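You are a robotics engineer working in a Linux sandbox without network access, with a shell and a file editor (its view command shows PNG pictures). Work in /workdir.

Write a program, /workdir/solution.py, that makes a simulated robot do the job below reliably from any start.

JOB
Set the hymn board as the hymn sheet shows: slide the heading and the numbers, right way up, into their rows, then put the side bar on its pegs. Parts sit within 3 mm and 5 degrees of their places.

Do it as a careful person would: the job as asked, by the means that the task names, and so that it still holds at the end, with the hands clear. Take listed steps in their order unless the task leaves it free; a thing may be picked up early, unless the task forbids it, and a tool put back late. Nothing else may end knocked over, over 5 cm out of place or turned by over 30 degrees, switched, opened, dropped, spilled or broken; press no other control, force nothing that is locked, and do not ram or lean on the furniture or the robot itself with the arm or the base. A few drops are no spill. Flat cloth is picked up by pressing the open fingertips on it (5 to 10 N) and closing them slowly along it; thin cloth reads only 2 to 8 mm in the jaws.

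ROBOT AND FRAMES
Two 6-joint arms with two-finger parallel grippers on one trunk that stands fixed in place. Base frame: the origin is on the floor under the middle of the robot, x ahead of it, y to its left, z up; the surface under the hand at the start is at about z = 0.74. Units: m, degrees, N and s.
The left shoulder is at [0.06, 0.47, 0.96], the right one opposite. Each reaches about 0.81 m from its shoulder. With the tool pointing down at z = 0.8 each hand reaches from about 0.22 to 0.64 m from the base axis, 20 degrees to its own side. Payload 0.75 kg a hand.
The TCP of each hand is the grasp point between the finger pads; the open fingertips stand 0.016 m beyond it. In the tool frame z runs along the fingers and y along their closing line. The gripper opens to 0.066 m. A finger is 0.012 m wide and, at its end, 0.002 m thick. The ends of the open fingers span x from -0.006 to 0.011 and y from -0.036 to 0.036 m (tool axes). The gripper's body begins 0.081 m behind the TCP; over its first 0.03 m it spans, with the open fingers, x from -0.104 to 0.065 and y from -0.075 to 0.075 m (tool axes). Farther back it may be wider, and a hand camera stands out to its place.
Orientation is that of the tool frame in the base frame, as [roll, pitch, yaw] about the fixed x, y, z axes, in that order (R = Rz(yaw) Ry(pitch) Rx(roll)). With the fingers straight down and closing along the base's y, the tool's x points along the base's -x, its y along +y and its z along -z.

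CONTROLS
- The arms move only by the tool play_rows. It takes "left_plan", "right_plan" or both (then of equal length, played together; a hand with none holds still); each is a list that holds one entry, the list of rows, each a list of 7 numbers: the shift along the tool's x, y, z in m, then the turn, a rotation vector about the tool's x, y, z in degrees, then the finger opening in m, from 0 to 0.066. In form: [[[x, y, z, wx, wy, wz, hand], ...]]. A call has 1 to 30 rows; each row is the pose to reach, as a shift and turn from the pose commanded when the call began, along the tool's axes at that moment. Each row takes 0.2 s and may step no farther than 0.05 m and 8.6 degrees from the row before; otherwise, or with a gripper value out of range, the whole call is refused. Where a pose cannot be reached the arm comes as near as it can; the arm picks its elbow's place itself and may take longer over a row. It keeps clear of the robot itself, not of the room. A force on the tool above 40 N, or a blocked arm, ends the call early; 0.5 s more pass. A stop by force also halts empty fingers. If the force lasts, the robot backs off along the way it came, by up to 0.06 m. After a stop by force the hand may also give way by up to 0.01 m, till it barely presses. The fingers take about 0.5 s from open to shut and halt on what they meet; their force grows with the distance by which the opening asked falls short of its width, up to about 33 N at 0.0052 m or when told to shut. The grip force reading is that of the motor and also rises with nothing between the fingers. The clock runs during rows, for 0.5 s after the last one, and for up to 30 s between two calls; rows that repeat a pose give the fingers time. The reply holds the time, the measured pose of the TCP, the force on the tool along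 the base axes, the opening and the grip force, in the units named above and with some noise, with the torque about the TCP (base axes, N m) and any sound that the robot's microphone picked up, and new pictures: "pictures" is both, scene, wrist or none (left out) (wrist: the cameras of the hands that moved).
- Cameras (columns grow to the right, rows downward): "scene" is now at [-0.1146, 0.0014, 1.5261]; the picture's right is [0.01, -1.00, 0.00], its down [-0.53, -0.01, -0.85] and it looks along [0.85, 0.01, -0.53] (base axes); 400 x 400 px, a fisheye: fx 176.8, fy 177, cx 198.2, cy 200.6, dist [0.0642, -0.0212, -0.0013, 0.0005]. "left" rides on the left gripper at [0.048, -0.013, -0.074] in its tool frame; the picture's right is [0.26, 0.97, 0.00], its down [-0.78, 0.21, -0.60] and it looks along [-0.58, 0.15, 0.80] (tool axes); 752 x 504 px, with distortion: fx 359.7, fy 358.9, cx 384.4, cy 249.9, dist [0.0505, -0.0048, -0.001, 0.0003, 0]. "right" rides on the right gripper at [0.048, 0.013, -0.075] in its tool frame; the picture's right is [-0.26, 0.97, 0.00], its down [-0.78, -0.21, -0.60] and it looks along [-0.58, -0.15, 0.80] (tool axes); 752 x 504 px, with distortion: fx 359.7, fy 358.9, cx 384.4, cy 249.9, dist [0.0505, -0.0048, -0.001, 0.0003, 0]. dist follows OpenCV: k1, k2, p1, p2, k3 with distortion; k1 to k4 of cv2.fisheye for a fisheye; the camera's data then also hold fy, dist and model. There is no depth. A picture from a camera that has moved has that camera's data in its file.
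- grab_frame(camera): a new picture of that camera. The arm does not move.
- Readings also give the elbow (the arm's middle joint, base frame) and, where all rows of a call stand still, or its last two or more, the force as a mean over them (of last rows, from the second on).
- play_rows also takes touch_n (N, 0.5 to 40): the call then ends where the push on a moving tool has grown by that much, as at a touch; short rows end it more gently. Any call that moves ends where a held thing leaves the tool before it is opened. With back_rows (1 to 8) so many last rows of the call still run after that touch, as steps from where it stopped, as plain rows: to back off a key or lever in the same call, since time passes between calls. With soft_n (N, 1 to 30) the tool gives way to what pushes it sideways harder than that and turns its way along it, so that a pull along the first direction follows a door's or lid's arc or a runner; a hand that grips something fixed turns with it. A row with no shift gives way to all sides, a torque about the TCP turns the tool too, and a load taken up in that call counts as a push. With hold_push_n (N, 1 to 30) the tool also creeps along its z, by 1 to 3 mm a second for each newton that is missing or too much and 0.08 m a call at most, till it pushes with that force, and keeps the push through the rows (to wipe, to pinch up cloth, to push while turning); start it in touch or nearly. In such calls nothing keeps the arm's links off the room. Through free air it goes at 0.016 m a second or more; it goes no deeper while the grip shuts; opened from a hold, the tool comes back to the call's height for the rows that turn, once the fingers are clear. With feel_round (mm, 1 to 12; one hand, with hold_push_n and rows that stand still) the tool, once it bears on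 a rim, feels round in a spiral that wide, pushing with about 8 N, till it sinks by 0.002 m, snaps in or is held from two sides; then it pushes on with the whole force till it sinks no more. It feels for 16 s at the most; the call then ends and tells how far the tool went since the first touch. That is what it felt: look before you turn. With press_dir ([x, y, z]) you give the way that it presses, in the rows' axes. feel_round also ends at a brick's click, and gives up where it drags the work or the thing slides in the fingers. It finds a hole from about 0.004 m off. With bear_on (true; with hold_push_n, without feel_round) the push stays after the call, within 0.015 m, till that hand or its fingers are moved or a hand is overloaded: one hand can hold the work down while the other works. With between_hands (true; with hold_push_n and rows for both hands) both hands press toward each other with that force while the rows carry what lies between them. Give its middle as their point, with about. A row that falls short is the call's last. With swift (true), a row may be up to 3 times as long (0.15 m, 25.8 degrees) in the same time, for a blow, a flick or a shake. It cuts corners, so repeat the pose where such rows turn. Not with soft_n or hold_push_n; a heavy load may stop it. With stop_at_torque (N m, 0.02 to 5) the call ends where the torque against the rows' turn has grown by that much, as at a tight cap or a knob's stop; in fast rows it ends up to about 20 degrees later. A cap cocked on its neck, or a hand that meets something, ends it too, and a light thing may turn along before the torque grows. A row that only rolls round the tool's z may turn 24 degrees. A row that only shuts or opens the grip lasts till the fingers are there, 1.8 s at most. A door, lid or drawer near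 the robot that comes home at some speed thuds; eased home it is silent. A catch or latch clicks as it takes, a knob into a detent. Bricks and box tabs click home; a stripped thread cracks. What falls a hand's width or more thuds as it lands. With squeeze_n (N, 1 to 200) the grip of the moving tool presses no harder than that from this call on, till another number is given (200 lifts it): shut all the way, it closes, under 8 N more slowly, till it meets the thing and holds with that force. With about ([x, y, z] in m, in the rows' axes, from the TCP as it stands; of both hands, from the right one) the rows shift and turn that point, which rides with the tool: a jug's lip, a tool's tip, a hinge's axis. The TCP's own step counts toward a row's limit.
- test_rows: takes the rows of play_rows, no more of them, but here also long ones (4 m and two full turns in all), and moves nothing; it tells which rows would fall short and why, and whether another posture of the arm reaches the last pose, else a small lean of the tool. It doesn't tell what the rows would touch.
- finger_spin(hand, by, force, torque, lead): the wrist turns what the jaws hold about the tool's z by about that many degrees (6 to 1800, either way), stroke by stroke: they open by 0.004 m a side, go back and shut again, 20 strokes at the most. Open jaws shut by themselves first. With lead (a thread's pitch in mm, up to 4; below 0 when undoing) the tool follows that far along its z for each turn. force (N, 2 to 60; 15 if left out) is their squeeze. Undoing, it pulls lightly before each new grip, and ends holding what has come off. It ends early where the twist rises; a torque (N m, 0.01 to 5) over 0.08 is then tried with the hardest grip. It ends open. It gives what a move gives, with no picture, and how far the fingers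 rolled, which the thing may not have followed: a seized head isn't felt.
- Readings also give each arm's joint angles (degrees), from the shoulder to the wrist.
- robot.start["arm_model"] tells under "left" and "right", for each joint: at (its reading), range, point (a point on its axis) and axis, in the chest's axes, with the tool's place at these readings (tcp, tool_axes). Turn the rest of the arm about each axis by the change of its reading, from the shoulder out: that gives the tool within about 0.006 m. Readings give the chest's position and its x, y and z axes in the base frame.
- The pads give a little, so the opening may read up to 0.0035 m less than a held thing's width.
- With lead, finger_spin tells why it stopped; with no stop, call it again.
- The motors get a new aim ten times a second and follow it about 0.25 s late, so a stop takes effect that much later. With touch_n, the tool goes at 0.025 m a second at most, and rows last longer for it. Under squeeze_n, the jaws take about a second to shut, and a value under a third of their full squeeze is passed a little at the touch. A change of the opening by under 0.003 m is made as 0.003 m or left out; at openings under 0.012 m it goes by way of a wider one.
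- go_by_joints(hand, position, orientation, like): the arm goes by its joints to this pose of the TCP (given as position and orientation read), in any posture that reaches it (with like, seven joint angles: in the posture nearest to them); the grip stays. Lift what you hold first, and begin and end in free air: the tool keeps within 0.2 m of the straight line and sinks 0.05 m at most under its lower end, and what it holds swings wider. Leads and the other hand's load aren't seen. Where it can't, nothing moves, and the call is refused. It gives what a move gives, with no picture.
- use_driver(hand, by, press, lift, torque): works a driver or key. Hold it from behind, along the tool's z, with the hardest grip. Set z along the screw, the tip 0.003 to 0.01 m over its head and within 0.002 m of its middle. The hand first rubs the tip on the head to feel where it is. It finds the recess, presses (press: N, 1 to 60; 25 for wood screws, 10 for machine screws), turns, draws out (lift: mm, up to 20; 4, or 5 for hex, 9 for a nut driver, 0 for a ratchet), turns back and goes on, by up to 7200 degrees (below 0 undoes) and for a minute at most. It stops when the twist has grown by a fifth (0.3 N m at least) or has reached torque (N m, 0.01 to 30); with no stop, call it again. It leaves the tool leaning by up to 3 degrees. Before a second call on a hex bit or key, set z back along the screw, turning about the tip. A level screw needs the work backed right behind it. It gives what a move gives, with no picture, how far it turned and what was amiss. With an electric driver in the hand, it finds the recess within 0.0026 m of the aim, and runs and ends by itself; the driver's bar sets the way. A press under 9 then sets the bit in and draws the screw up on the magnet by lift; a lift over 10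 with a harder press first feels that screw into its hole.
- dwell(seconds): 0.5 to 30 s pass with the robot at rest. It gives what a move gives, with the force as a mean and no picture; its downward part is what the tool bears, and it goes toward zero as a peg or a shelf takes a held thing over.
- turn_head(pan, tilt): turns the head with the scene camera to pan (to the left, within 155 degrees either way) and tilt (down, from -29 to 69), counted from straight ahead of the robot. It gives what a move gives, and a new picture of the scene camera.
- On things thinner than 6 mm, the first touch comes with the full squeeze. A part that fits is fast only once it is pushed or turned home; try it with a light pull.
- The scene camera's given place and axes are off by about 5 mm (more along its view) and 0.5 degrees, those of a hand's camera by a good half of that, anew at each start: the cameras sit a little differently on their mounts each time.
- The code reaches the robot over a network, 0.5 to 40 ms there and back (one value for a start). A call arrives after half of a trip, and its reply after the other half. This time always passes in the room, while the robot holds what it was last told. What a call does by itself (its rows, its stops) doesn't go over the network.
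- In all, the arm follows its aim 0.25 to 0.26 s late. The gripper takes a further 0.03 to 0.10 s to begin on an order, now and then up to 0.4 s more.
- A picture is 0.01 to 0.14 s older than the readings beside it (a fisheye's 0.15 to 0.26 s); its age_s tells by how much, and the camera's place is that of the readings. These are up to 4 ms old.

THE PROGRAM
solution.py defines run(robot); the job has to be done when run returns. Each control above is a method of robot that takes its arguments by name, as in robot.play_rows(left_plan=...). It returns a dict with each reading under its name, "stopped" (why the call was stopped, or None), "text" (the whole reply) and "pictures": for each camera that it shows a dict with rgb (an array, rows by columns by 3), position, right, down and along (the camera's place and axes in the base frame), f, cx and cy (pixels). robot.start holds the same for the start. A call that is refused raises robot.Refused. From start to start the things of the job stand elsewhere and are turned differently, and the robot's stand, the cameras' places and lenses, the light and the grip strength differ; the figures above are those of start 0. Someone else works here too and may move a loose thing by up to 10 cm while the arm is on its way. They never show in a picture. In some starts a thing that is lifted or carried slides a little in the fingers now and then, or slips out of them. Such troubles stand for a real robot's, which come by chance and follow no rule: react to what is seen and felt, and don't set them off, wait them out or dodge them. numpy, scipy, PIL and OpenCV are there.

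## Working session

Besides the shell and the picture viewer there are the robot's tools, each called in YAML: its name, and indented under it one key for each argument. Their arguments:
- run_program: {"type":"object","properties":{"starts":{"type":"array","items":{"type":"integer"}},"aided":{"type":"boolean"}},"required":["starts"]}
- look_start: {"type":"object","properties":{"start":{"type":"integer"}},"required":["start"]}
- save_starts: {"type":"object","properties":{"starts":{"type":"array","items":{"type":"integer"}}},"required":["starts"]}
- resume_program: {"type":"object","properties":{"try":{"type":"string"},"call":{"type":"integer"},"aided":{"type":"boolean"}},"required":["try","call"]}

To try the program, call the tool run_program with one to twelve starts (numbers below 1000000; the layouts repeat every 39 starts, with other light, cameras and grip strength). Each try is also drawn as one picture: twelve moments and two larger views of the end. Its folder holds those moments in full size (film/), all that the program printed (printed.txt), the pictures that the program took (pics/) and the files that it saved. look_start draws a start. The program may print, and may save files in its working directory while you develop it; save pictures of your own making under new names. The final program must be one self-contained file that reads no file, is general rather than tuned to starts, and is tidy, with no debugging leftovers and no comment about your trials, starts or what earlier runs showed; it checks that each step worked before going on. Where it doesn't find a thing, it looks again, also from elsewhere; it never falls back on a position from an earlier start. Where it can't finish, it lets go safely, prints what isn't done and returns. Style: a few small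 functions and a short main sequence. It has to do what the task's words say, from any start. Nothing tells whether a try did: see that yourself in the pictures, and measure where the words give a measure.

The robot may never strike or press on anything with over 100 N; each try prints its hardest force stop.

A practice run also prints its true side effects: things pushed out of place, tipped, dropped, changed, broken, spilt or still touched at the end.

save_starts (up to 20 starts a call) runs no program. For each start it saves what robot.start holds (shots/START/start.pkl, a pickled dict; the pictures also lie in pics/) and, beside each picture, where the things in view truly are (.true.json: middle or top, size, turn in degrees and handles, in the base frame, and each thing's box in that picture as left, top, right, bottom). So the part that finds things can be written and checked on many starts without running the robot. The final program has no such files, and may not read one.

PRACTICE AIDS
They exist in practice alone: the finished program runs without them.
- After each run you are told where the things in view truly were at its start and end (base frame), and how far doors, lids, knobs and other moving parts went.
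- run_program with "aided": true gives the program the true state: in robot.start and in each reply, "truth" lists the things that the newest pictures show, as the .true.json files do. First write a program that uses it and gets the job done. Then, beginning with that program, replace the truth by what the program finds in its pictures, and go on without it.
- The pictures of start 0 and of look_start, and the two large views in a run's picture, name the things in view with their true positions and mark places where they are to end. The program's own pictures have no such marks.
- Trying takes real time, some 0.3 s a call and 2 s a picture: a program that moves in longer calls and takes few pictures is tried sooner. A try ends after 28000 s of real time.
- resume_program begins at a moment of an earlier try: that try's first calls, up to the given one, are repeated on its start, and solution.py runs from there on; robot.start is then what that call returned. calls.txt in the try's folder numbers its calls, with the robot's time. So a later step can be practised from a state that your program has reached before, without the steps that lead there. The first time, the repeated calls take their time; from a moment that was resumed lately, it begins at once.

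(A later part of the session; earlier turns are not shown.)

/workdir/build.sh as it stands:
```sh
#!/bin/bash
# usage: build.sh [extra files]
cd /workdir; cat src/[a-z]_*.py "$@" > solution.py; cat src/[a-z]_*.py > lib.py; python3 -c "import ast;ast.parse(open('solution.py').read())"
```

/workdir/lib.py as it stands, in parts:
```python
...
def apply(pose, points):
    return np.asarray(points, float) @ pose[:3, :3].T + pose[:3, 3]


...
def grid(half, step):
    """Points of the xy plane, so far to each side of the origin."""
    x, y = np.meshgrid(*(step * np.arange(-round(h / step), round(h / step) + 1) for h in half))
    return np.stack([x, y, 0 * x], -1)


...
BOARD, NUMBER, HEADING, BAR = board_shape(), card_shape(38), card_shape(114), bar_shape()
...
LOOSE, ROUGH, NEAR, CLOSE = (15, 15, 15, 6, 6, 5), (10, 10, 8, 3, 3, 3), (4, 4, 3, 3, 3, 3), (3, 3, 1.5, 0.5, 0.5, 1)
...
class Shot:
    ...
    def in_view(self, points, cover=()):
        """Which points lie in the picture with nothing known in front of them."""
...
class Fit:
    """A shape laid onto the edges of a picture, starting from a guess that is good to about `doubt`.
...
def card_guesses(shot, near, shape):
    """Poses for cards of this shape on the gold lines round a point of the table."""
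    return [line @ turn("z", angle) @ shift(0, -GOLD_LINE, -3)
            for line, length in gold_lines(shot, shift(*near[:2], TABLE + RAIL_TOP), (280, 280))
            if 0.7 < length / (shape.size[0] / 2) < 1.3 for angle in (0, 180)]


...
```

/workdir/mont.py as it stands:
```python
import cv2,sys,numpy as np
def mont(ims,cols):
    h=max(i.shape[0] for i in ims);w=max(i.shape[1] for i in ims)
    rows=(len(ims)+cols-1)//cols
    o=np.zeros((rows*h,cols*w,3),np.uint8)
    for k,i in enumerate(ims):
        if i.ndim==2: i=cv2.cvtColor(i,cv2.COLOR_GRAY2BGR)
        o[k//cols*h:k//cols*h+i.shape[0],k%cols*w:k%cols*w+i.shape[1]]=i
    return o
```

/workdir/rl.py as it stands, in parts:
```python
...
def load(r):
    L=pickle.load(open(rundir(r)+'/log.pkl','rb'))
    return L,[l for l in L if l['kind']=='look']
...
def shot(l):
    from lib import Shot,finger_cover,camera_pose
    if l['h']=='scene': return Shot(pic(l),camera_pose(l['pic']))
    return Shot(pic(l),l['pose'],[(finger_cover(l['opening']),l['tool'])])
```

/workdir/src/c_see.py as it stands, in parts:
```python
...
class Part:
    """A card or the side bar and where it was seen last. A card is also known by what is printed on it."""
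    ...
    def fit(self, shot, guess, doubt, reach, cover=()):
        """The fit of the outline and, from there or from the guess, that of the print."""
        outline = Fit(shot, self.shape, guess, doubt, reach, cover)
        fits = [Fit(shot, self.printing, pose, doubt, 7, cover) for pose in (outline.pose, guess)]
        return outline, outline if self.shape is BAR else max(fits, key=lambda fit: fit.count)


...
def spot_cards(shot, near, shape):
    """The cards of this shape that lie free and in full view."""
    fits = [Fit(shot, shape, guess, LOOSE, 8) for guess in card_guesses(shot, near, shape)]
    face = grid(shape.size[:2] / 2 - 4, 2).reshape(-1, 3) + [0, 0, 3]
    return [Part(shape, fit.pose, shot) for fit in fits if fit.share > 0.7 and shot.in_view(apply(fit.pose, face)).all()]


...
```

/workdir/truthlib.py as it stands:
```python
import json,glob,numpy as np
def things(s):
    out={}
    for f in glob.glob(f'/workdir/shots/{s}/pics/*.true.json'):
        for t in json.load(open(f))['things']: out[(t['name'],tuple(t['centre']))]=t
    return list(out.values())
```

```bash
cd /workdir && cat t11.py rl.py vl.py feas2.py && ls runs | tail -5 && cat runs/021*/printed.txt | head -150
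```

```text
from lib import *
from rl import *
import time
np.set_printoptions(suppress=True,precision=2,linewidth=200)
def flat(p): return np.r_[p[:3,3],Rotation.from_matrix(p[:3,:3]).as_euler('xyz',degrees=True)]
L,P=load('21'); g=grip_on(90,20)
cards=spot_cards(shot(P[14]),np.array([450,-180]),NUMBER); H=spot_cards(shot(P[14]),np.array([450,-180]),HEADING)[0]
c=min(cards,key=lambda c:np.linalg.norm(c.pose[:2,3]-[360,-123])); print(len(cards),len(c.printing.marks),len(H.printing.marks))
B=shift(446.7,53.6,739.8)@turn('z',-96.7); M=board_shape([(ROWS[0],(-58,56))])
for i in (83,84,85,86,87,88,165,166,167,168,169,170):
    s=shot(P[i]); tool=P[i]['tool']; pre=i in(83,165); t=time.time()
    o,f=c.fit(s,raised(tool@inv(g),-32*pre),NEAR,18)
    fb=Fit(s,M,B,CLOSE,14,[(NUMBER,f.pose)])
    print(i,round(o.share,2),round(f.share,2),f.count,'card in grip',flat(g@inv(tool)@f.pose),'on board',flat(inv(fb.pose)@f.pose)[:3]-[0,ROWS[1],12],untwist(inv(f.pose)@o.pose),round(read_face(s,f.pose)@c.face,2),round(time.time()-t,2))
    if pre: c.pose=o.pose; c.learn(s)
g=grip_on(180,20,30); B=shift(422.4,64.5,739.6)@turn('z',-95.5)
for i,guess in((22,None),(23,None),(24,None),(25,None),(26,106.7),(27,107),(28,37),(29,37),(30,-1)):
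    s=shot(P[i]); tool=P[i]['tool']; pre=i==22
    o,f=H.fit(s,raised(tool@inv(g),-32*pre) if guess is None else B@shift(guess,ROWS[0],12),NEAR,18)
    fb=Fit(s,BOARD,B,CLOSE,14,[(HEADING,f.pose)])
    print(i,round(o.share,2),round(f.share,2),f.count,'card in grip',flat(g@inv(tool)@f.pose) if guess is None else '','on board',flat(inv(fb.pose)@f.pose)-[0,ROWS[0],12,0,0,0],untwist(inv(f.pose)@o.pose))
    if pre: H.pose=o.pose; H.learn(s)
import pickle,glob,cv2,numpy as np
def rundir(r):
    r=str(r).split('_'); return glob.glob(f'/workdir/runs/{int(r[0]):03d}_start'+(r[1] if len(r)>1 else '*'))[0]
def load(r):
    L=pickle.load(open(rundir(r)+'/log.pkl','rb'))
    return L,[l for l in L if l['kind']=='look']
def pic(l):
    if 'rgb' not in l['pic']: l['pic']['rgb']=cv2.imdecode(l['pic']['jpg'],cv2.IMREAD_COLOR)
    return l['pic']
def shot(l):
    from lib import Shot,finger_cover,camera_pose
    if l['h']=='scene': return Shot(pic(l),camera_pose(l['pic']))
    return Shot(pic(l),l['pose'],[(finger_cover(l['opening']),l['tool'])])
import cv2,numpy as np,sys
from mont import mont
from rl import *
L,P=load(sys.argv[1])
if len(sys.argv)==2: print([(i,l['tag'],l['n']) for i,l in enumerate(P)]); sys.exit()
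idx=[int(a) for a in sys.argv[2].split(',')]; sc=float(sys.argv[3]) if len(sys.argv)>3 else .6; cols=int(sys.argv[4]) if len(sys.argv)>4 else 3
ims=[]
for i in idx:
    im=cv2.resize((255*(pic(P[i])['rgb'][:,:,::-1]/255.)**.8).astype(np.uint8),(int(752*sc),int(504*sc)),interpolation=cv2.INTER_AREA)
    cv2.putText(im,f"{i} {P[i]['tag']} {P[i]['h'][0]}",(5,18),0,.6,(0,255,0),2); ims.append(im)
cv2.imwrite('v/a.png',mont(ims,cols))
from lib import *
import lib,pickle,sys,time
lib.note=lambda *a:None
from truthlib import things
exec(open('feas.py').read().split('def P(t)')[1].join(['def P(t)','']).split('LE=')[0]); exec('def layout'+open('feas.py').read().split('def layout')[1].split('if __name__')[0])
class R: pass
r=R(); r.start=pickle.load(open('shots/0/start.pkl','rb'))
def lean(g): return round(-tool_angles(g)[1]) if abs(tool_angles(g)[2])<90 else 99
for s in ([int(a) for a in sys.argv[1:]] or range(39)):
    t=time.time()
    sc=Scene(r); B,C,H,Bar=layout(s); sc.board=sc.origin=B; out=[]
    def route(part,way):
        o=''
        for k in range(3):
            c,a,g,w=next_leg(sc,part,way)
            if np.isinf(c): return 'INF'
            o+=f'{a.name[0]}{lean(g)}'
            if k==0: c0=c
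            if w is way: return o+(f'({c0:.0f})' if c0>4.5 else '')
            part.pose=sc.board@raised(w[-1],1.5)
        return o+'LOOP'
    def pull(shape,row):
        b=place_to_work(sc,shape,row); d=b[0,3]-sc.board[0,3]; sc.board=b
        if abs(d)>1: out.append(f'[{d:+.0f}]')
    pull(HEADING,ROWS[0]); out.append('H:'+route(Part(HEADING,H),way_in(HEADING,ROWS[0])))
    out.append('p%.1f'%best_stroke(sc,sc.board@pusher(166,ROWS[0],62),sc.board@pusher(94,ROWS[0],62))[0])
    for d,row in zip('147235382514',np.repeat(ROWS[1:],3)):
        pull(NUMBER,row)
        cs=[c for c in C if c[0]==d]
        c=cs[0] if len(cs)==1 else min(cs,key=lambda c:next_leg(sc,Part(NUMBER,c[1]),way_in(NUMBER,row))[0])
        C=[x for x in C if x is not c]; out.append(route(Part(NUMBER,c[1]),way_in(NUMBER,row)))
    sc.board=sc.origin
    Bar=Bar@turn('z',0 if Bar[:3,0]@B[:3,0]>0 else 180)
    print(s,B[:2,3].round(),*out,'B:'+route(Part(BAR,Bar),way_in(BAR,None)),round(time.time()-t),flush=True)
018_start0
019_start0
020_start0
020_start13
021_start0
9/1 calib left 0 20 tips 1.00 [-6.44 3.26 6.41 0.02 0.02 -0.16] board 0.74 362 [452. 67.7 738.3 -0.5 1.3 -96.4]
9/1 solve [-0. 0.05 -0.01 0.18 -1.28 0.33 -0. -0. 0.01 0.01 0.02 0.01 7.05 2.6 0.02 0.01] 0.85
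11/2 calib left 40 0 tips 0.99 [-6.45 3.25 6.44 0.01 -0.01 -0.17] board 0.74 347 [454.5 61.8 739.9 0.3 0.2 -96.4]
11/2 solve [-0. 0.01 -0.09 0.67 -1.14 0.07 -0.09 -0.03 0.06 0.13 -0.06 0. 1.55 -1.62 0.09 -0.03] 1.64
13/3 calib left 150 -20 tips 0.55 [-0.43 -2.29 -6.5 -0.05 -0.11 0.17] board 0.74 630 [453. 62.4 738.5 -0.2 -0.2 -96.1]
13/3 solve [-0. 0.07 -0.16 0.35 -1.23 -0.23 -0.11 -0.03 -0. -0.03 -0.14 -0.03 2.29 0.45 -0.03 -0.73] 1.67
15/4 calib left 80 -5 tips 1.00 [-6.45 3.22 6.38 0. 0. -0.21] board 0.76 431 [454. 61.2 740.5 0. 0.4 -96.8]
15/4 solve [-0. 0.14 -0.28 0.44 -1.22 -0.36 -0.12 -0.1 0.04 -0.04 -0.14 -0.02 1.88 -0.43 0.12 -0.15] 2.40
17/5 calib left -20 30 tips 0.99 [-6.44 3.25 6.42 0.02 0.02 -0.18] board 0.81 310 [454.1 59.7 740.5 0.1 0. -96.9]
17/5 solve [ 0. 0.15 -0.26 0.34 -1.27 -0.06 -0.06 -0.06 0.06 -0.07 -0.12 -0.04 -0.34 -0.15 0.07 0.23] 2.67
21/6 calib left -80 15 tips 0.98 [-6.44 3.24 6.43 0.01 0.01 -0.19] board 0.78 320 [453.7 58.9 739.9 -0.2 -0.3 -96.8]
21/6 solve [ 0. 0.06 -0.14 0.26 -1.29 -0.01 0.01 -0.04 0.15 -0.09 -0.14 -0.1 -1.47 0.1 0.16 0.16] 2.99
25/7 calib right 0 20 tips 0.95 [-1.99 -1.4 3.71 0.03 0.16 0.04] board 0.79 350 [452.4 56.3 740. 1.2 -2. -97.1]
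25/7 solve [-0. -0. -0.05 1.59 -1.32 0.48 0. -0. 0. -0.01 -0.02 -0.01 -9.35 -5.58 0.01 -0.53] 1.06
27/8 calib right 40 0 tips 0.97 [-1.99 -1.45 3.7 0.03 0.21 -0.01] board 0.68 348 [448.1 66.4 739.5 -0.1 -0.1 -97.6]
27/8 solve [-0. -0. -0.07 1.63 -1.43 -0.04 0.01 -0.04 -0.01 0.01 -0.03 -0.03 -1.15 -0.55 -0. 0.51] 1.09
29/9 calib right 150 -20 tips 0.89 [-2. -1.47 3.65 0.03 0.14 -0.03] board 0.76 613 [447.9 68.4 739.2 -0.2 -0.1 -97.3]
29/9 solve [ 0. -0.13 0.17 1.43 -1.55 0.14 -0.2 -0.15 -0.07 -0.12 -0.04 0.06 1.38 0.67 0.01 -0.04] 1.28
31/10 calib right 80 -5 tips 0.98 [-1.97 -1.46 3.66 0.04 0.22 -0.02] board 0.73 442 [448.5 67.1 740. 0. -0.3 -97.2]
31/10 solve [-0. -0.11 0.12 1.46 -1.54 0.11 -0.2 -0.27 -0.06 -0.13 -0.04 0.06 -0.15 -0.01 0.05 -0.05] 1.48
33/11 calib right -20 30 tips 0.93 [-2. -1.41 3.75 0.04 0.2 0.03] board 0.86 291 [447.9 67. 740.7 0.1 0. -97.1]
33/11 solve [-0. -0.04 -0.03 1.51 -1.46 -0.05 -0.21 -0.42 -0.02 -0.12 -0.04 0.06 -0.82 0.38 0.17 0. ] 1.41
37/12 calib right -80 15 tips 0.96 [-1.96 -1.42 3.59 0.04 0.19 0. ] board 0.70 260 [448.4 67.3 740.8 0.2 0.2 -97.1]
37/12 solve [-0. -0.06 0. 1.52 -1.47 0.01 -0.1 -0.53 -0.06 -0.12 -0.04 0.02 -0.2 -0.2 0.15 -0.09] 1.77
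37/12 board [453.9 60.4 740. 0. 0. -96.7] [ 6.3 -10.9 0. 0. 0. 0.5]
41/13 card 38.00 [300.5 258.9 753. 0.6 -0.9 -88.3]
41/13 card 38.00 [383. 260.8 753.6 0.5 -0.9 -86.1]
41/13 card 38.00 [465.2 262.4 753.4 -0.1 -0.7 -89.9]
41/13 card 38.00 [547.6 264. 753. -0.3 -1. -90.1]
41/13 card 38.00 [299.2 327.1 752.5 0.7 -0.8 -90.9]
41/13 card 38.00 [381.6 328.9 753.1 1.3 -0.7 -88.9]
41/13 card 38.00 [463.7 330.6 753.1 -1.2 0. -89.4]
41/13 card 38.00 [545.8 332.3 753.3 -1. -0.5 -87.7]
44/14 card 38.00 [ 363.1 -194.6 750.1 0.3 -0.2 -89.9]
44/14 card 38.00 [ 446. -191.4 750.6 0.1 -0.3 -87.1]
44/14 card 114.00 [ 551.9 -153.3 751.5 -0.8 0.7 -86.6]
44/14 card 38.00 [ 360.2 -125.7 749.2 0.1 0.1 -87.8]
44/14 card 38.00 [ 443.3 -122.9 750.6 -0.2 -0.8 -86.1]
47/15 tiles 12
47/15 likeness [0.99 0.99 0.98 0.99 0.99 0.99 0.99 1. 0.99 0.99 1. 0.99] [10 11 2 4 0 8 7 9 5 3 1 6] [0. 0. 0. 0. 0. 0. 0. 0. 0. 0. 0. 0.01]
47/15 shift [-45. 0. 0.] 0.00 left [ -8. 27.6 26.2 180. 0. 90. ]
50/16   board 0.68 409 [452.6 59.4 739.3 -0.1 -0.1 -96.7] [ 1.18 -1.23 -0.7 -0.06 -0.14 0. ]
54/16   shifted [ 15.3 -14. -5.9 -0.3 1.2 -1.2] [13.7 -8.1 -3.1]
58/17 find [419.2 71.4 740. 0. 0. -96.7] 0.82 690 [426.5 62.2 740. 0.1 -0.5 -95.4]
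58/17 shift [-17.57 -1.81 -0.01] 0.00 left [ -8. 27.6 26.2 180. 0. 90. ]
60/18   board 0.55 335 [426.6 63.6 739.6 0.1 -0.2 -95.3] [-1.45 -0.04 -0.38 -0.03 0.34 0.12]
64/18   shifted [12. -7. -3.1 -0.3 0.8 -1.2] [ 12.8 -10.5 -2.7]
68/19 find [414.3 64.9 740. 0. 0. -95.3] 0.81 682 [422.2 63.5 740. 0.1 -0.5 -95.5]
68/19 shift [-13.24 -3.08 -0.01] 0.00 left [ -8. 27.6 26.2 180. 0. 90. ]
70/20   board 0.54 327 [422.9 64.3 739.7 0.1 -0.2 -95.3] [-0.94 0.65 -0.32 -0.05 0.32 0.11]
74/20   shifted [10.1 -7.4 -2.5 0. 1. -1.2] [ 13.7 -10.5 -4.2]
78/21 find [412.4 64.4 740. 0. 0. -95.3] 0.80 667 [420.8 63.5 739.7 0.1 -0.5 -95.6]
78/21 carry 114.00 0.00 right [180. -20. -0.] [36.67 -0. ] [105. 100.8 12.5 0. -2. 0. ]
82/22   part 0.97 263 [204.3 150.7 10.7 0.5 1.2 8.7] [ 1.07 -1.16 1.23 1.38 -0.06 -0.3 ]
96/22   at False [-0.6 0.6 0.8 -0. 0. -0.3]
97/22   shut 51.60 [-1.7 -2.5 1. -0.2 0. 0.4]
99/23   part 0.96 211 [203.7 148.8 43.6 0.1 1.1 9.4] [-1.26 -2.92 -0.37 -0.21 0.05 0.36]
101/24   board 0.84 46 [422.5 64.6 739.9 0.1 -0.6 -95.5] [-1.28 1.6 0.2 -0.06 -0.09 0.13]
101/24   part 0.89 195 [129.1 99.3 31.8 -0.2 -3.2 -0.3] [-0.26 -0.04 0.15 -0.36 -0.27 -0.06]
113/24   aim True [ 0.4 0.1 -0.5 -0.1 -0. 0.1]
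114/24   down [ 0.3 0.3 0.6 0. -0. 0.1] [-0.2 0.7 2.4]
115/24   down [ 1.8 -0.3 -0.1 0.1 -0. -0. ] [-7.7 -6.7 1.9]
116/25   board 0.62 53 [422.4 64.8 739.3 0.3 -0.6 -95.6] [-0.18 -0.13 -0.63 0.27 0.04 -0.11]
116/25   part 0.67 146 [106.7 100.8 13. -0.1 -0.8 0.2] [-0.02 -0.05 0.37 0.07 1.22 0.12]
116/25   miss [1.75 0.14 1.3 ]
120/26   board 0.74 93 [422.3 64.4 739.5 0.5 -0.4 -95.6] [ 0.34 -0.06 0.2 0.14 0.16 0.01]
120/26   part 0.75 201 [106.7 101. 11.9 -1. 2.6 -0. ] [ 0.28 0.13 -0.95 -0.71 3.57 -0.19]
120/26 push 0.30 right [ 90. -31. -0.] 62
124/27   board 0.64 131 [422.6 64.7 739.3 0.3 -0.6 -95.6] [-0.33 0.21 -0.17 -0.17 -0.18 -0.04]
124/27   part 0.58 164 [109.1 101. 12.2 0.3 2.9 0.1] [2.12 0.22 0.24 1.12 0.13 0.09]
127/27   press [-2.1 1.2 -0.8 0.4 0.5 -0. ] [-7.2 -7.1 6.7] 62.30
128/27   pushed [ 1.1 3.4 0.1 -0. 0.1 -0.1] [ -7.9 -13. 4.8]
131/28   board 0.68 250 [422.3 64.1 739.6 0.1 -0.4 -95.5] [ 0.66 -0.22 0.31 -0.23 0.23 0.11]
131/28   part 0.74 178 [ 37.2 101.7 13.7 1.2 -2.9 0.2] [-0.42 0.78 1.4 1.01 -2.69 0.38]
131/28 push 1.33 right [ 90. -31. -0.] 23
133/29   board 0.72 232 [422.5 64. 739.8 0.1 -0.4 -95.5] [ 0.08 0.22 0.14 0. 0.01 -0.05]
133/29   part 0.66 147 [ 37.9 101.8 15. 0.9 -2.6 -0.4] [ 0.97 0.37 1.43 -0.36 0.36 -0.65]
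136/29   press [-0.4 0.8 -0.2 0.4 0.2 -0. ] [-2.6 -3.8 6.4] 24.20
137/29   pushed [ 4.3 6. 0.4 0.4 0.3 -0.6] [-10.4 -16. 5.5]
140/30   board 0.65 252 [422.3 63.9 739.7 -0. -0.1 -95.4] [ 0.17 -0.17 -0.03 -0.11 0.22 0.13]
140/30   part 0.93 113 [ -0.8 101. 10.7 1. 0.1 -0.2] [ 0.88 0.01 -1.48 0.9 0.33 -0.07]
140/30 SET 100.80 56.22
140/30 shift [31.61 -3.49 0.26] 0.00 left [ -8. -15.4 26.2 180. 0. 90. ]
143/31   board 0.60 287 [421.3 66.5 739.2 -0.1 -0.2 -95.3] [-2.51 -1.26 -0.55 -0.06 -0.04 0.09]
147/31   shifted [-15.6 11.9 -2.8 0.3 -0.9 -0.2] [-15.8 11.2 8. ]
151/32 find [443.8 49.8 740. 0. 0. -95.3] 0.80 702 [435.6 54.4 739.6 0.2 -0.8 -96. ]
151/32 shift [18.37 5.94 0.41] 0.00 left [ -8. -15.4 26.2 180. 0. 90. ]
153/33   board 0.60 287 [436.2 57.3 738.9 -0.1 -0.2 -95.8] [-2.93 0.35 -0.63 -0.24 0.53 0.24]
157/33   shifted [-11.1 8.8 -1.7 0.5 -0.6 -0.2] [-16.3 11.8 8. ]
161/34 find [448.8 55.7 740. 0. 0. -95.8] 0.80 700 [439.9 52.2 739.9 0.1 -0.8 -96.3]
161/34 shift [14.03 8.16 0.14] 0.00 left [ -8. -15.4 26.2 180. 0. 90. ]
163/35   board 0.65 309 [440.1 55.2 739. -0.1 -0.2 -96. ] [-2.98 -0.12 -0.82 -0.24 0.54 0.26]
167/35   shifted [-9.9 6.9 -2.1 0.3 -0.5 -0.3] [-15.9 11.2 6.5]
171/36 find [449.1 58.6 740. 0. 0. -96. ] 0.80 697 [440.8 51.9 739.6 0.1 -0.7 -96.4]
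171/36 shift [13.16 8.46 0.38] 0.00 left [ -8. -15.4 26.2 180. 0. 90. ]
173/37   board 0.64 309 [441. 55.1 739. -0.1 -0.2 -96.1] [-3.16 -0.1 -0.55 -0.22 0.46 0.23]
177/37   shifted [-9.6 10.1 -1.2 0. -0.2 0.8] [-13.1 9.3 5.7]
181/38 find [449.2 54.6 740. 0. 0. -96.1] 0.80 708 [441.2 51.6 739.8 0.2 -0.8 -96.4]
trying again: the board does not slide
181/38 trouble
183/39 find [441.2 51.6 740. 0. 0. -96.4] 0.80 694 [441. 52.1 739.7 0.1 -0.7 -96.4]
186/40 twins [ 361.4 -125.3 750.4 0.3 -0.3 -87.8]
186/40 shift [12.93 8.32 0.28] 0.00 left [ -8. -15.4 26.2 180. 0. 90. ]
189/41   board 0.67 320 [441.5 55. 738.8 -0.1 -0.2 -96.2] [-2.95 0.14 -0.85 -0.21 0.49 0.24]
193/41   shifted [-8.9 9.1 -1.2 0.1 -0.3 0.7] [-12. 8.9 4.9]
197/42 find [449.6 55.8 740. 0. 0. -96.2] 0.80 700 [441.7 51.9 739.7 0.1 -0.8 -96.5]
197/42 shift [12.25 8.51 0.32] 0.00 left [ -8. -15.4 26.2 180. 0. 90. ]
199/43   board 0.65 310 [441.9 54.8 738.9 -0.1 -0.2 -96.3] [-2.98 -0.14 -0.71 -0.24 0.56 0.18]
203/43   shifted [-8.5 8.8 -1.3 0. -0.1 0.7] [-12. 9.5 4.2]
207/44 find [449.6 57.3 740. 0. 0. -96.3] 0.79 690 [441.7 51.5 739.9 0.2 -0.7 -96.5]
207/44 shift [12.27 8.84 0.11] 0.00 left [ -8. -15.4 26.2 180. 0. 90. ]
209/45   board 0.66 319 [441.8 54.8 739. -0.1 -0.2 -96.2] [-3.31 -0.21 -0.81 -0.25 0.52 0.21]
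213/45   shifted [-7.8 7.3 -1. -0.1 -0.3 0.3] [-13.7 10.4 5.8]
217/46 find [451.2 58.6 740. 0. 0. -96.2] 0.78 683 [442.2 51.9 739.8 0.2 -0.7 -96.4]
217/46 shift [11.78 8.46 0.23] 0.00 left [ -8. -15.4 26.2 180. 0. 90. ]
219/47   board 0.65 313 [442.2 54.9 739.2 -0.1 -0.2 -96.3] [-2.93 -0.25 -0.56 -0.24 0.51 0.2 ]
223/47   shifted [-7.8 6.9 -1.2 0. -0.3 0.3] [-12.3 9.4 3.8]
227/48 find [450.5 59.2 740. 0. 0. -96.3] 0.79 684 [442.2 51.9 739.8 0.2 -0.7 -96.5]
trying again: the board does not slide
227/48 trouble
229/49 find [442.2 51.9 740. 0. 0. -96.5] 0.82 705 [441.8 52.2 739.8 0.1 -0.7 -96.5]
232/50 twins [ 361.5 -125.3 750.5 0. -0.6 -87.8]
232/50 shift [12.18 8.2 0.2 ] 0.00 left [ -8. -15.4 26.2 180. 0. 90. ]
235/51   board 0.64 310 [442.3 54.8 739.1 -0.1 -0.2 -96.3] [-2.69 0.29 -0.66 -0.22 0.48 0.2 ]
239/51   shifted [-8.2 8.7 -1.2 0. -0.3 0.5] [-11.5 8.5 3.5]
243/52 find [450. 55.9 740. 0. 0. -96.3] 0.79 693 [442.1 51.7 739.8 0.2 -0.7 -96.5]
243/52 shift [11.8 8.68 0.17] 0.00 left [ -8. -15.4 26.2 180. 0. 90. ]
245/53   board 0.66 313 [442.4 54.9 738.8 -0.1 -0.2 -96.2] [-3.21 -0.1 -0.95 -0.24 0.48 0.26]
249/53   shifted [-7.4 6.1 -1.3 0.1 -0.3 0.2] [-11.4 8.1 3.6]
253/54 find [450.9 59.8 740. 0. 0. -96.2] 0.80 699 [442.1 52.1 739.8 0.1 -0.7 -96.5]
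253/54 shift [11.8 8.25 0.15] 0.00 left [ -8. -15.4 26.2 180. 0. 90. ]
255/55   board 0.66 318 [442.6 55.2 739. -0.1 -0.2 -96.3] [-3.06 0.11 -0.85 -0.24 0.53 0.22]
259/55   shifted [-7.8 9.6 -0.9 -0.2 -0.2 0.4] [-9. 5.2 3. ]
263/56 find [451.5 58. 740. 0. 0. -96.3] 0.80 703 [442.6 51.7 739.7 0.1 -0.7 -96.5]
263/56 shift [11.33 8.73 0.28] 0.00 left [ -8. -15.4 26.2 180. 0. 90. ]
265/57   board 0.64 303 [443.2 54.8 739. -0.1 -0.2 -96.3] [-3.23 0.23 -0.64 -0.24 0.54 0.19]
269/57   shifted [-6.5 6.4 -1.4 0.1 0.1 0.1] [-10.9 7.5 4.7]
273/58 find [451.3 58.7 740. 0. 0. -96.3] 0.80 699 [443.1 51.8 739.8 0.1 -0.7 -96.5]
trying again: the board does not slide
273/58 trouble
275/59 find [443.1 51.8 740. 0. 0. -96.5] 0.81 692 [442.8 52.1 740. 0.1 -0.8 -96.5]
278/60 twins [ 361.4 -125.1 750.4 0. -0.8 -87.8]
278/60 shift [11.12 8.29 0.01] 0.00 left [ -8. -15.4 26.2 180. 0. 90. ]
281/61   board 0.66 315 [443. 55.1 739. -0.1 -0.3 -96.3] [-3.01 -0.16 -0.98 -0.2 0.49 0.25]
285/61   shifted [-6.8 7.2 -1. -0.1 0.1 0.5] [-12.4 8.9 4.9]
289/62 find [452.2 58. 740. 0. 0. -96.3] 0.79 686 [443.3 51.8 739.7 0.1 -0.7 -96.6]
289/62 shift [10.63 8.61 0.29] 0.00 left [ -8. -15.4 26.2 180. 0. 90. ]
291/63   board 0.65 316 [443.6 54.9 739.1 -0.1 -0.2 -96.4] [-3.18 -0.06 -0.6 -0.2 0.51 0.2 ]
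295/63   shifted [-5.6 5.3 -1.3 0. -0.2 0.2] [-11.8 8.1 3.6]
299/64 find [453.8 60.5 740. 0. 0. -96.4] 0.80 694 [443.5 51.6 739.9 0.1 -0.8 -96.6]
```

```bash
cd /workdir && python3 vl.py 21 13,14 1.0 2 && cat > t12.py <<'E'
from lib import *
from rl import *
np.set_printoptions(suppress=True,precision=2,linewidth=200)
L,P=load('21'); s=shot(P[14])
for g in card_guesses(s,np.array([450,-180]),HEADING):
    f=Fit(s,HEADING,g,LOOSE,8); face=grid(HEADING.size[:2]/2-4,2).reshape(-1,3)+[0,0,3]
    print(g[:3,3],f.share,f.count,s.in_view(apply(f.pose,face)).mean())
E
python3 t12.py
```

```text
[ 551.88 -152.96  752.  ] 0.9900662251655629 299 0.9573420836751435
[ 517.33 -154.86  752.  ] 0.4277456647398844 148 1.0
```

View /workdir/v/a.png

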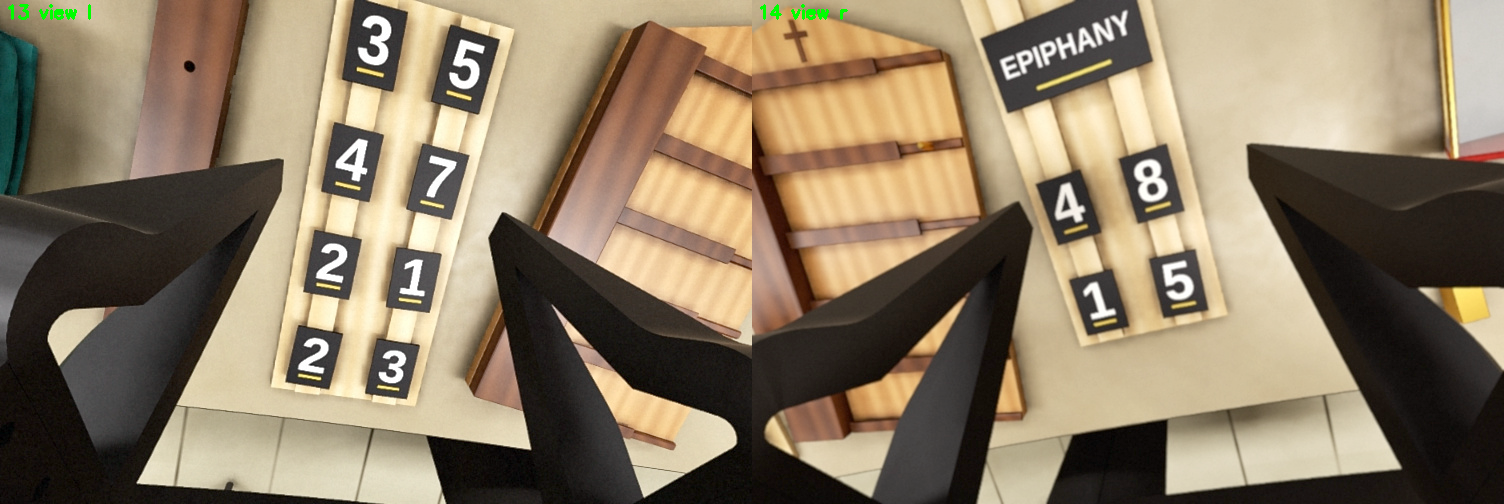

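```bash
cd /workdir && python3 - <<'E'
p='src/c_see.py'; s=open(p).read()
s=s.replace("""    return [Part(shape, fit.pose, shot) for fit in fits if fit.share > 0.7 and shot.in_view(apply(fit.pose, face)).all()]""",
"""    return [Part(shape, fit.pose, shot) for fit in fits
            if fit.share > 0.7 and shot.in_view(apply(fit.pose, face)).mean() > (0.97 if shape is NUMBER else 0.8)]""")
open(p,'w').write(s)
E
./build.sh dev.py && python3 t11.py
```

```text
4 228 856
83 0.99 0.68 155 card in grip [  1.67  -0.03 -32.54   0.22   0.32  -0.07] on board [ 189.43 -103.17   -3.71] [ 0.08  0.27  2.26 -0.07  0.16 -0.16] 0.97 0.11
84 0.98 0.87 196 card in grip [-0.11 -0.49  0.27 -0.29 -0.65  0.3 ] on board [ 187.56 -104.52   32.96] [-0.03  0.06 -0.06  0.35  0.78 -0.09] 0.77 0.1
85 0.73 0.9 202 card in grip [-0.13 -0.48  0.23 -0.   -0.28  0.24] on board [82.42 -0.83 17.93] [ 0.09  0.6   1.11 -2.65  1.29  0.03] 0.93 0.15
86 0.5 0.9 202 card in grip [-0.12 -0.47  0.23  0.07 -0.41  0.22] on board [80.15  0.41  0.59] [ 0.36  0.8   1.85 -2.27 -2.14  0.71] 0.84 0.15
87 0.65 0.9 202 card in grip [-0.13 -0.47  0.25  0.13 -0.31  0.22] on board [77.59 -0.57 15.65] [ 0.05  0.47  1.05 -1.05 -0.8  -0.05] 0.96 0.15
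88 0.5 0.89 201 card in grip [-0.12 -0.47  0.29 -0.8  -0.32  0.23] on board [81.26 -0.29  0.29] [ 1.45  1.51  4.48 -0.17  0.31  0.06] 0.93 0.14
165 1.0 0.92 206 card in grip [  1.07  -0.45 -28.65   0.33   0.24   0.33] on board [ 185.38 -100.62   -0.54] [-0.02 -0.01  0.07 -0.02 -0.26 -0.06] 0.98 0.11
166 0.95 0.88 196 card in grip [-0.11  0.89  1.17 -0.07 -0.55 -0.01] on board [ 186.41 -101.41   34.86] [-0.05  0.06  0.09  0.01  1.17 -0.1 ] 0.84 0.1
167 0.71 0.9 201 card in grip [-0.11  0.89  1.18 -0.49 -0.54  0.02] on board [84.57 -0.11 18.93] [ 0.    0.13  0.78 -0.14 -0.06 -0.21] 0.96 0.15
168 0.49 0.91 203 card in grip [-0.09  0.89  1.25 -1.24 -0.95  0.05] on board [79.26  0.3   1.31] [ 0.34  0.76  1.93 -0.93 -1.69  0.51] 0.96 0.15
169 0.61 0.91 204 card in grip [-0.1   0.89  1.24 -0.99 -0.79  0.04] on board [80.12 -1.42 15.53] [ 0.24  0.61  1.44 -0.69 -0.6   0.33] 0.88 0.15
170 0.66 0.9 201 card in grip [-0.09  0.9   1.25 -0.44 -0.84 -0.04] on board [78.5   0.84  2.39] [ 0.2   0.53  1.34 -0.49 -0.79  0.15] 0.95 0.14
22 0.97 0.82 584 card in grip [  2.9   -2.47 -30.48   2.99  -0.18  -0.18] on board [205.86  47.88   0.38   2.23   0.32   8.63] [-0.2   0.27  0.8  -1.6   0.37 -0.09]
23 0.97 0.92 557 card in grip [ 0.55  0.02 -0.32  0.66  0.69 -0.22] on board [204.53  46.2   34.5    0.87   1.23   9.16] [ 0.08 -0.11 -0.55 -0.58 -0.74  0.16]
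24 0.88 0.9 544 card in grip [ 0.55  0.02 -0.34  0.72  0.67 -0.21] on board [128.93  -0.87  21.64   1.1   -2.91  -0.32] [-0.02 -0.07 -0.45 -1.14 -0.91  0.07]
25 0.67 0.91 544 card in grip [ 0.54  0.05  0.19  0.67  1.53 -0.27] on board [106.52   0.13   1.48   0.93  -0.75  -0.03] [ 0.25 -0.13 -0.31 -1.43 -0.4   0.24]
26 0.73 0.97 655 card in grip  on board [106.18   0.1   -0.62   1.29   0.69   0.18] [ 0.3   0.11  0.73 -2.12  1.47 -0.16]
27 0.66 0.97 532 card in grip  on board [106.24   0.14  -0.74   0.77   1.39   0.22] [ 0.3  -0.08 -0.14  0.14 -0.61  0.03]
28 0.58 0.98 638 card in grip  on board [37.32  0.69 -0.67  0.69  1.12 -0.12] [-0.24  0.21  2.26  0.46 -4.07  0.43]
29 0.41 0.98 407 card in grip  on board [36.73  0.62 -0.85 -0.94  0.99 -0.03] [ 0.72 -0.35  1.46 -0.53 -1.56  1.73]
30 0.75 0.97 474 card in grip  on board [-1.16  0.27 -0.79 -0.63  1.05 -0.28] [ 0.1  -0.67 -5.35 -0.25 -1.46  0.15]
```

run_program:
  starts: [0]

```text
start 0: the program ran to its end; ended at 2177 s after 1200 calls; force stops 0; side effects: none; picture: runs/022_start0/film.png
truly, at the start (base frame, m): hymn board middle [0.448, 0.061, 0.754], turned -98.0 degrees; side bar middle [0.406, 0.461, 0.747], turned 85.0 degrees; number card middle [0.377, 0.265, 0.754], turned -87.0 degrees; number card middle [0.459, 0.333, 0.754], turned -91.0 degrees; number card middle [0.459, 0.265, 0.754], turned -91.0 degrees; number card middle [0.295, 0.333, 0.754], turned -92.0 degrees; number card middle [0.541, 0.333, 0.754], turned -89.0 degrees; number card middle [0.353, -0.191, 0.754], turned -91.0 degrees; number card middle [0.295, 0.265, 0.754], turned -90.0 degrees; number card middle [0.435, -0.19, 0.754], turned -88.0 degrees; number card middle [0.377, 0.333, 0.754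], turned -90.0 degrees; number card middle [0.541, 0.265, 0.754], turned -91.0 degrees; number card middle [0.352, -0.123, 0.754], turned -89.0 degrees; number card middle [0.434, -0.122, 0.754], turned -87.0 degrees; heading card middle [0.541, -0.154, 0.754], turned -88.0 degrees; card rest middle [0.476, -0.155, 0.746], turned -89.0 degrees
truly, at the end (base frame, m): hymn board middle [0.441, 0.059, 0.754], turned -98.0 degrees; side bar middle [0.389, 0.452, 0.747], turned 85.0 degrees; number card middle [0.299, 0.079, 0.754], turned -98.0 degrees; number card middle [0.294, 0.042, 0.754], turned -98.0 degrees; number card middle [0.475, 0.017, 0.754], turned -98.0 degrees; number card middle [0.354, 0.033, 0.754], turned -98.0 degrees; number card middle [0.42, 0.063, 0.754], turned -98.0 degrees; number card middle [0.304, 0.117, 0.754], turned -98.0 degrees; number card middle [0.365, 0.109, 0.754], turned -98.0 degrees; number card middle [0.359, 0.071, 0.754], turned -98.0 degrees; number card middle [0.426, 0.1, 0.754], turned -98.0 degrees; number card middle [0.415, 0.025, 0.754], turned -98.0 degrees; number card middle [0.485, 0.092, 0.754], turned -98.0 degrees; number card middle [0.481, 0.054, 0.754], turned -98.0 degrees; heading card middle [0.541, 0.045, 0.754], turned -98.0 degrees; brass keeper middle [0.297, -0.465, 0.748], turned -98.0 degrees
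1 58.2 739.4 0.1 -0.4 -96.9] [-1.85 -0.25 -0.26 0.08 0.56 -0.3 ]
1136/231   part 0.51 0.51 105 [ 29.3 -56.6 33.8 -1. 0.3 0.3] [ 0.67 -0.4 0.46 -0.03 -0.07 0.03] [ 0. 0. 0. -0. -0. 0.]
trying again: a part is not where it was
1138/231 trouble
1144/232 find [445.1 58.2 740. 0. 0. -96.9] 0.75 643 [444.9 56.3 739.9 0. -1. -96.7]
1146/233 find [396.9 452.2 740. 0. 0. -93.4] 0.60 226 [397.4 450.3 741. 0.3 0.2 -93.4]
1146/233 carry 49.00 4.10 left [-90. -4. -0.] [ 0. 18.92] [ 30. -51.7 16.5 0. 0. 0. ]
1149/234   part 0.90 0.90 208 [-386. -94.2 7.5 0.1 1.  3.4] [-0.21 -1.21 -0.26 -0.25 -0.25 0.18] [ 0. 0. 0. 0. -0. -0.]
1155/234   at True [-0. 0.3 -0.6 0.1 -0.1 0.2]
1156/234   shut 48.60 [-0.3 0.4 -0.5 0.1 -0. 0.2]
1158/235   part 0.99 0.99 204 [-385.1 -96.4 40.4 -0.  1.1 3.4] [ 0.26 -0.04 -0.31 0.15 0.14 -0.07] [ 0. 0. -0. 0. 0. -0.]
1160/236   board 0.52 129 [444.8 58.7 739.3 0.1 -0.6 -96.9] [-2.38 -0.4 -0.52 0.04 0.36 -0.27]
1160/236   part 0.67 0.67 138 [ 33. -53.3 36.8 -0.2 -0.3 0.2] [ 0.42 -0.05 -0.27 0.08 -0.01 -0. ] [ 0. 0. 0. 0. -0. -0.]
1169/236   aim True [-0.1 -0.3 -0.1 -0.1 0.1 -0.2]
1170/236   down [-1.1 -1.1 1.8 -0.1 0.1 0.2] [-0.5 -1.2 3.9]
1171/237   board 0.52 161 [445.1 58.7 739.5 0. -0.2 -96.9] [-0.03 0.3 0.22 -0.07 0.44 0.03]
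1171/237   part 0.45 0.45 94 [ 30.1 -55.9 20.8 -0.1 -0.1 0.1] [ 1.29 -2.71 2.56 -0.05 0.29 -0.01] [ 0. 0. 0. 0. -0. -0.]
trying again: a part is not where it was
1173/237 trouble
1179/238 find [445.1 58.7 740. 0. 0. -96.9] 0.75 644 [445.1 56.3 739.8 -0. -1. -96.6]
1181/239 find [396.2 450.6 740. 0. 0. -93.3] 0.58 219 [395.1 450.3 742. -0.1 -0.2 -93.4]
1183/240 find [396.2 450.6 740. 0. 0. -93.3] 0.59 240 [395.4 449.7 742.9 -0.4 -0.3 -93.4]
1189/242 find [398.4 448.9 740. 0. 0. 87. ] 0.58 220 [395.3 450.2 741.5 -0.1 0.2 86.6]
1191/243 find [398.4 448.9 740. 0. 0. 87. ] 0.57 230 [395.1 449.6 742.9 0.3 0.3 86.6]
1193/244 find [636. 474. 740. 0. 0. 0.] 0.40 126 [634.4 474. 743.9 -0.3 -0.1 1.3]
1195/245 find [636. 474. 740. 0. 0. 0.] 0.41 151 [635. 501.4 741.2 -0.2 0.2 1.2]
1197/246 find [636. 453. 740. 0. 0. 0.] 0.40 127 [635.1 451.4 739.6 0.6 -0. 1.4]
1199/247 find [636. 453. 740. 0. 0. 0.] 0.40 135 [635.1 453. 742.2 -0.6 -0.1 1.2]
1199/247 find [864. -48. 740. 0. 0. -90.]
1199/247 find [864. -48. 740. 0. 0. -90.]
1199/247 find [864. -48. 740. 0. 0. 90.]
1199/247 find [864. -48. 740. 0. 0. 90.]
1199/247 find [921. -48. 740. 0. 0. -90.]
1199/247 find [921. -48. 740. 0. 0. -90.]
The job is not done: the side bar was not found
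```

```bash
cd /workdir && grep -n -E "SET|trying|carry|shift|push " runs/022*/printed.txt | cut -c1-170 | head -120; python3 vl.py 22 | tail -c 900
```

```text
41:47/15 shift [-45. 0. 0.] 0.00 left [ -8. 27.6 23.2 180. 0. 90. ]
47:60/17 shift [-60.48 6.14 -0.17] 0.00 left [ -8. -33.4 23.2 180. 0. 90. ]
53:72/19 shift [57.63 -3.3 0.18] 0.00 left [ -8. -15.4 23.2 180. 0. 90. ]
59:84/21 carry 114.00 0.00 right [180. -20. -0.] [36.67 -0. ] [105. 100.8 12.5 0. -2. 0. ]
74:120/26 push 0.04 right [ 90. -20. -0.] 62
81:131/28 push 0.30 right [ 90. -31. -0.] 23
88:140/30 SET 100.80 56.16
89:140/30 shift [42.52 2.91 0.16] 0.00 left [ -8. -15.4 23.2 180. 0. 90. ]
95:153/32 shift [10.93 12.9 0.13] 0.00 left [ -8. -15.4 23.2 180. 0. 90. ]
101:165/34 shift [10.42 13.14 0.13] 0.00 left [ -8. -15.4 23.2 180. 0. 90. ]
107:177/36 shift [10.2 13.1 -0.18] 0.00 left [ -8. -15.4 23.2 180. 0. 90. ]
112:188/38 carry 38.00 0.00 right [ 90. -20. -0.] [-0. -6.67] [81. 39.8 10.5 0. 0. 0. ]
131:208/43 push 0.10 right [ 90. -20. -0.] 23
140:218/45 SET 39.80 48.13
141:218/45 carry 38.00 0.00 right [ 90. -20. -0.] [-0. -6.67] [81. 39.8 10.5 0. 0. 0. ]
161:235/50 push 0.10 right [ 90. -26. -0.] 23
170:244/52 SET 39.80 47.67
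171:244/52 carry 38.00 1.58 left [ 90. -26. -0.] [-0. -7.64] [81. 39.8 10.5 0. 0. 0. ]
205:trying again: the part does not go in
209:293/62 carry 38.00 0.67 left [ 90. -26. -0.] [-0. -7.64] [81. 39.8 10.5 0. 0. 0. ]
228:315/67 push 0.04 right [ 90. -20. -0.] 23
237:327/69 push 0.10 left [ 90. -26. -0.] 23
246:338/71 push 0.05 left [ 90. -20. -0.] 23
255:347/73 push 0.05 left [ 90. -20. -0.] 23
264:356/75 push 0.06 left [ 90. -20. -0.] 23
273:365/77 push 0.10 left [ 90. -20. -0.] 23
282:375/79 push 0.08 left [ 90. -20. -0.] 23
291:384/81 SET 39.80 56.29
292:384/81 carry 38.00 0.85 left [ 90. -12. -0.] [-0. -5.32] [ 81. -21.2 10.5 0. 0. 0. ]
320:417/88 push 0.00 left [ 90. -20. -0.] 23
329:426/90 SET -21.20 49.33
330:426/90 carry 38.00 0.00 left [ 90. -20. -0.] [-0. -6.67] [ 81. -21.2 10.5 0. 0. 0. ]
349:444/95 push 0.00 left [ 90. -20. -0.] 23
358:453/97 SET -21.20 50.16
359:453/97 carry 38.00 0.00 left [ 90. -20. -0.] [-0. -6.67] [ 81. -21.2 10.5 0. 0. 0. ]
378:474/102 push 0.00 left [ 90. -20. -0.] 23
387:483/104 push 0.00 left [ 90. -20. -0.] 23
396:492/106 push 0.00 left [ 90. -20. -0.] 23
405:501/108 push 0.00 left [ 90. -20. -0.] 23
414:510/110 push 0.00 left [ 90. -20. -0.] 23
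423:519/112 SET -21.20 56.29
424:519/112 carry 38.00 0.50 left [90. -4. -0.] [-0. -3.92] [ 81. -82.2 10.5 0. 0. 0. ]
443:537/117 push 0.00 left [ 90. -20. -0.] 23
452:546/119 SET -82.20 49.36
453:546/119 carry 38.00 0.00 right [ 90. -20. -0.] [-0. -6.67] [ 81. -82.2 10.5 0. 0. 0. ]
472:568/124 push 0.00 left [ 90. -20. -0.] 23
481:578/126 SET -82.20 48.67
482:578/126 carry 38.00 0.50 left [-90. -4. 0.] [0. 3.92] [ 81. -82.2 10.5 0. 0. 0. ]
501:610/131 push 0.00 left [ 90. -20. -0.] 23
510:620/133 push 0.00 left [ 90. -20. -0.] 23
519:629/135 push 0.00 left [ 90. -20. -0.] 23
528:638/137 SET -82.20 56.09
529:638/137 carry 38.00 0.00 right [-90. -20. 0.] [0. 6.67] [ 81. -143.2 10.5 0.  0.  0. ]
557:675/144 push 0.00 right [-90. -20. -0.] 23
566:684/146 SET -143.20 46.25
567:684/146 carry 38.00 0.00 left [-90. -20. 0.] [0. 6.67] [ 81. -143.2 10.5 0.  0.  0. ]
586:706/151 push 0.00 right [-90. -20. -0.] 23
595:717/153 SET -143.20 47.17
596:717/153 carry 38.00 0.00 left [-90. -20. 0.] [0. 6.67] [ 81. -143.2 10.5 0.  0.  0. ]
615:747/158 push 0.00 right [-90. -20. -0.] 23
624:758/160 push 0.00 left [-90. -20. -0.] 23
633:770/162 SET -143.20 56.15
635:776/164 carry 49.00 4.10 left [-90. -4. -0.] [ 0. 18.92] [ 30. -51.7 16.5 0. 0. 0. ]
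642:trying again: a part is not where it was
646:798/169 carry 49.00 4.10 left [-90. -4. -0.] [ 0. 18.92] [ 30. -51.7 16.5 0. 0. 0. ]
657:trying again: a part is not where it was
661:824/175 carry 49.00 4.10 left [-90. -4. -0.] [ 0. 18.92] [ 30. -51.7 16.5 0. 0. 0. ]
672:trying again: a part is not where it was
676:861/181 carry 49.00 4.10 left [-90. -4. -0.] [ 0. 18.92] [ 30. -51.7 16.5 0. 0. 0. ]
687:trying again: a part is not where it was
691:892/187 carry 49.00 4.10 left [-90. -4. -0.] [ 0. 18.92] [ 30. -51.7 16.5 0. 0. 0. ]
702:trying again: a part is not where it was
706:934/193 carry 49.00 4.10 left [-90. -4. -0.] [ 0. 18.92] [ 30. -51.7 16.5 0. 0. 0. ]
717:trying again: a part is not where it was
723:977/202 carry 49.00 4.10 left [-90. -4. -0.] [ 0. 18.92] [ 30. -51.7 16.5 0. 0. 0. ]
734:trying again: a part is not where it was
738:1019/208 carry 49.00 4.10 left [-90. -4. -0.] [ 0. 18.92] [ 30. -51.7 16.5 0. 0. 0. ]
749:trying again: a part is not where it was
754:1051/215 carry 49.00 4.10 left [-90. -4. -0.] [ 0. 18.92] [ 30. -51.7 16.5 0. 0. 0. ]
765:trying again: a part is not where it was
770:1089/222 carry 49.00 4.10 left [-90. -4. -0.] [ 0. 18.92] [ 30. -51.7 16.5 0. 0. 0. ]
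781:trying again: a part is not where it was
785:1125/228 carry 49.00 4.10 left [-90. -4. -0.] [ 0. 18.92] [ 30. -51.7 16.5 0. 0. 0. ]
792:trying again: a part is not where it was
796:1146/233 carry 49.00 4.10 left [-90. -4. -0.] [ 0. 18.92] [ 30. -51.7 16.5 0. 0. 0. ]
807:trying again: a part is not where it was
, (208, 'view', 1019), (209, 'observe', 1022), (210, 'observe', 1031), (211, 'observe', 1033), (212, 'observe', 1039), (213, 'view', 1047), (214, 'view', 1049), (215, 'view', 1051), (216, 'observe', 1054), (217, 'observe', 1060), (218, 'observe', 1062), (219, 'observe', 1077), (220, 'view', 1085), (221, 'view', 1087), (222, 'view', 1089), (223, 'observe', 1092), (224, 'observe', 1098), (225, 'observe', 1100), (226, 'observe', 1115), (227, 'view', 1123), (228, 'view', 1125), (229, 'observe', 1128), (230, 'observe', 1134), (231, 'observe', 1136), (232, 'view', 1144), (233, 'view', 1146), (234, 'observe', 1149), (235, 'observe', 1158), (236, 'observe', 1160), (237, 'observe', 1171), (238, 'view', 1179), (239, 'view', 1181), (240, 'view', 1183), (241, 'scene', 1187), (242, 'view', 1189), (243, 'view', 1191), (244, 'view', 1193), (245, 'view', 1195), (246, 'view', 1197), (247, 'view', 1199)]
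```

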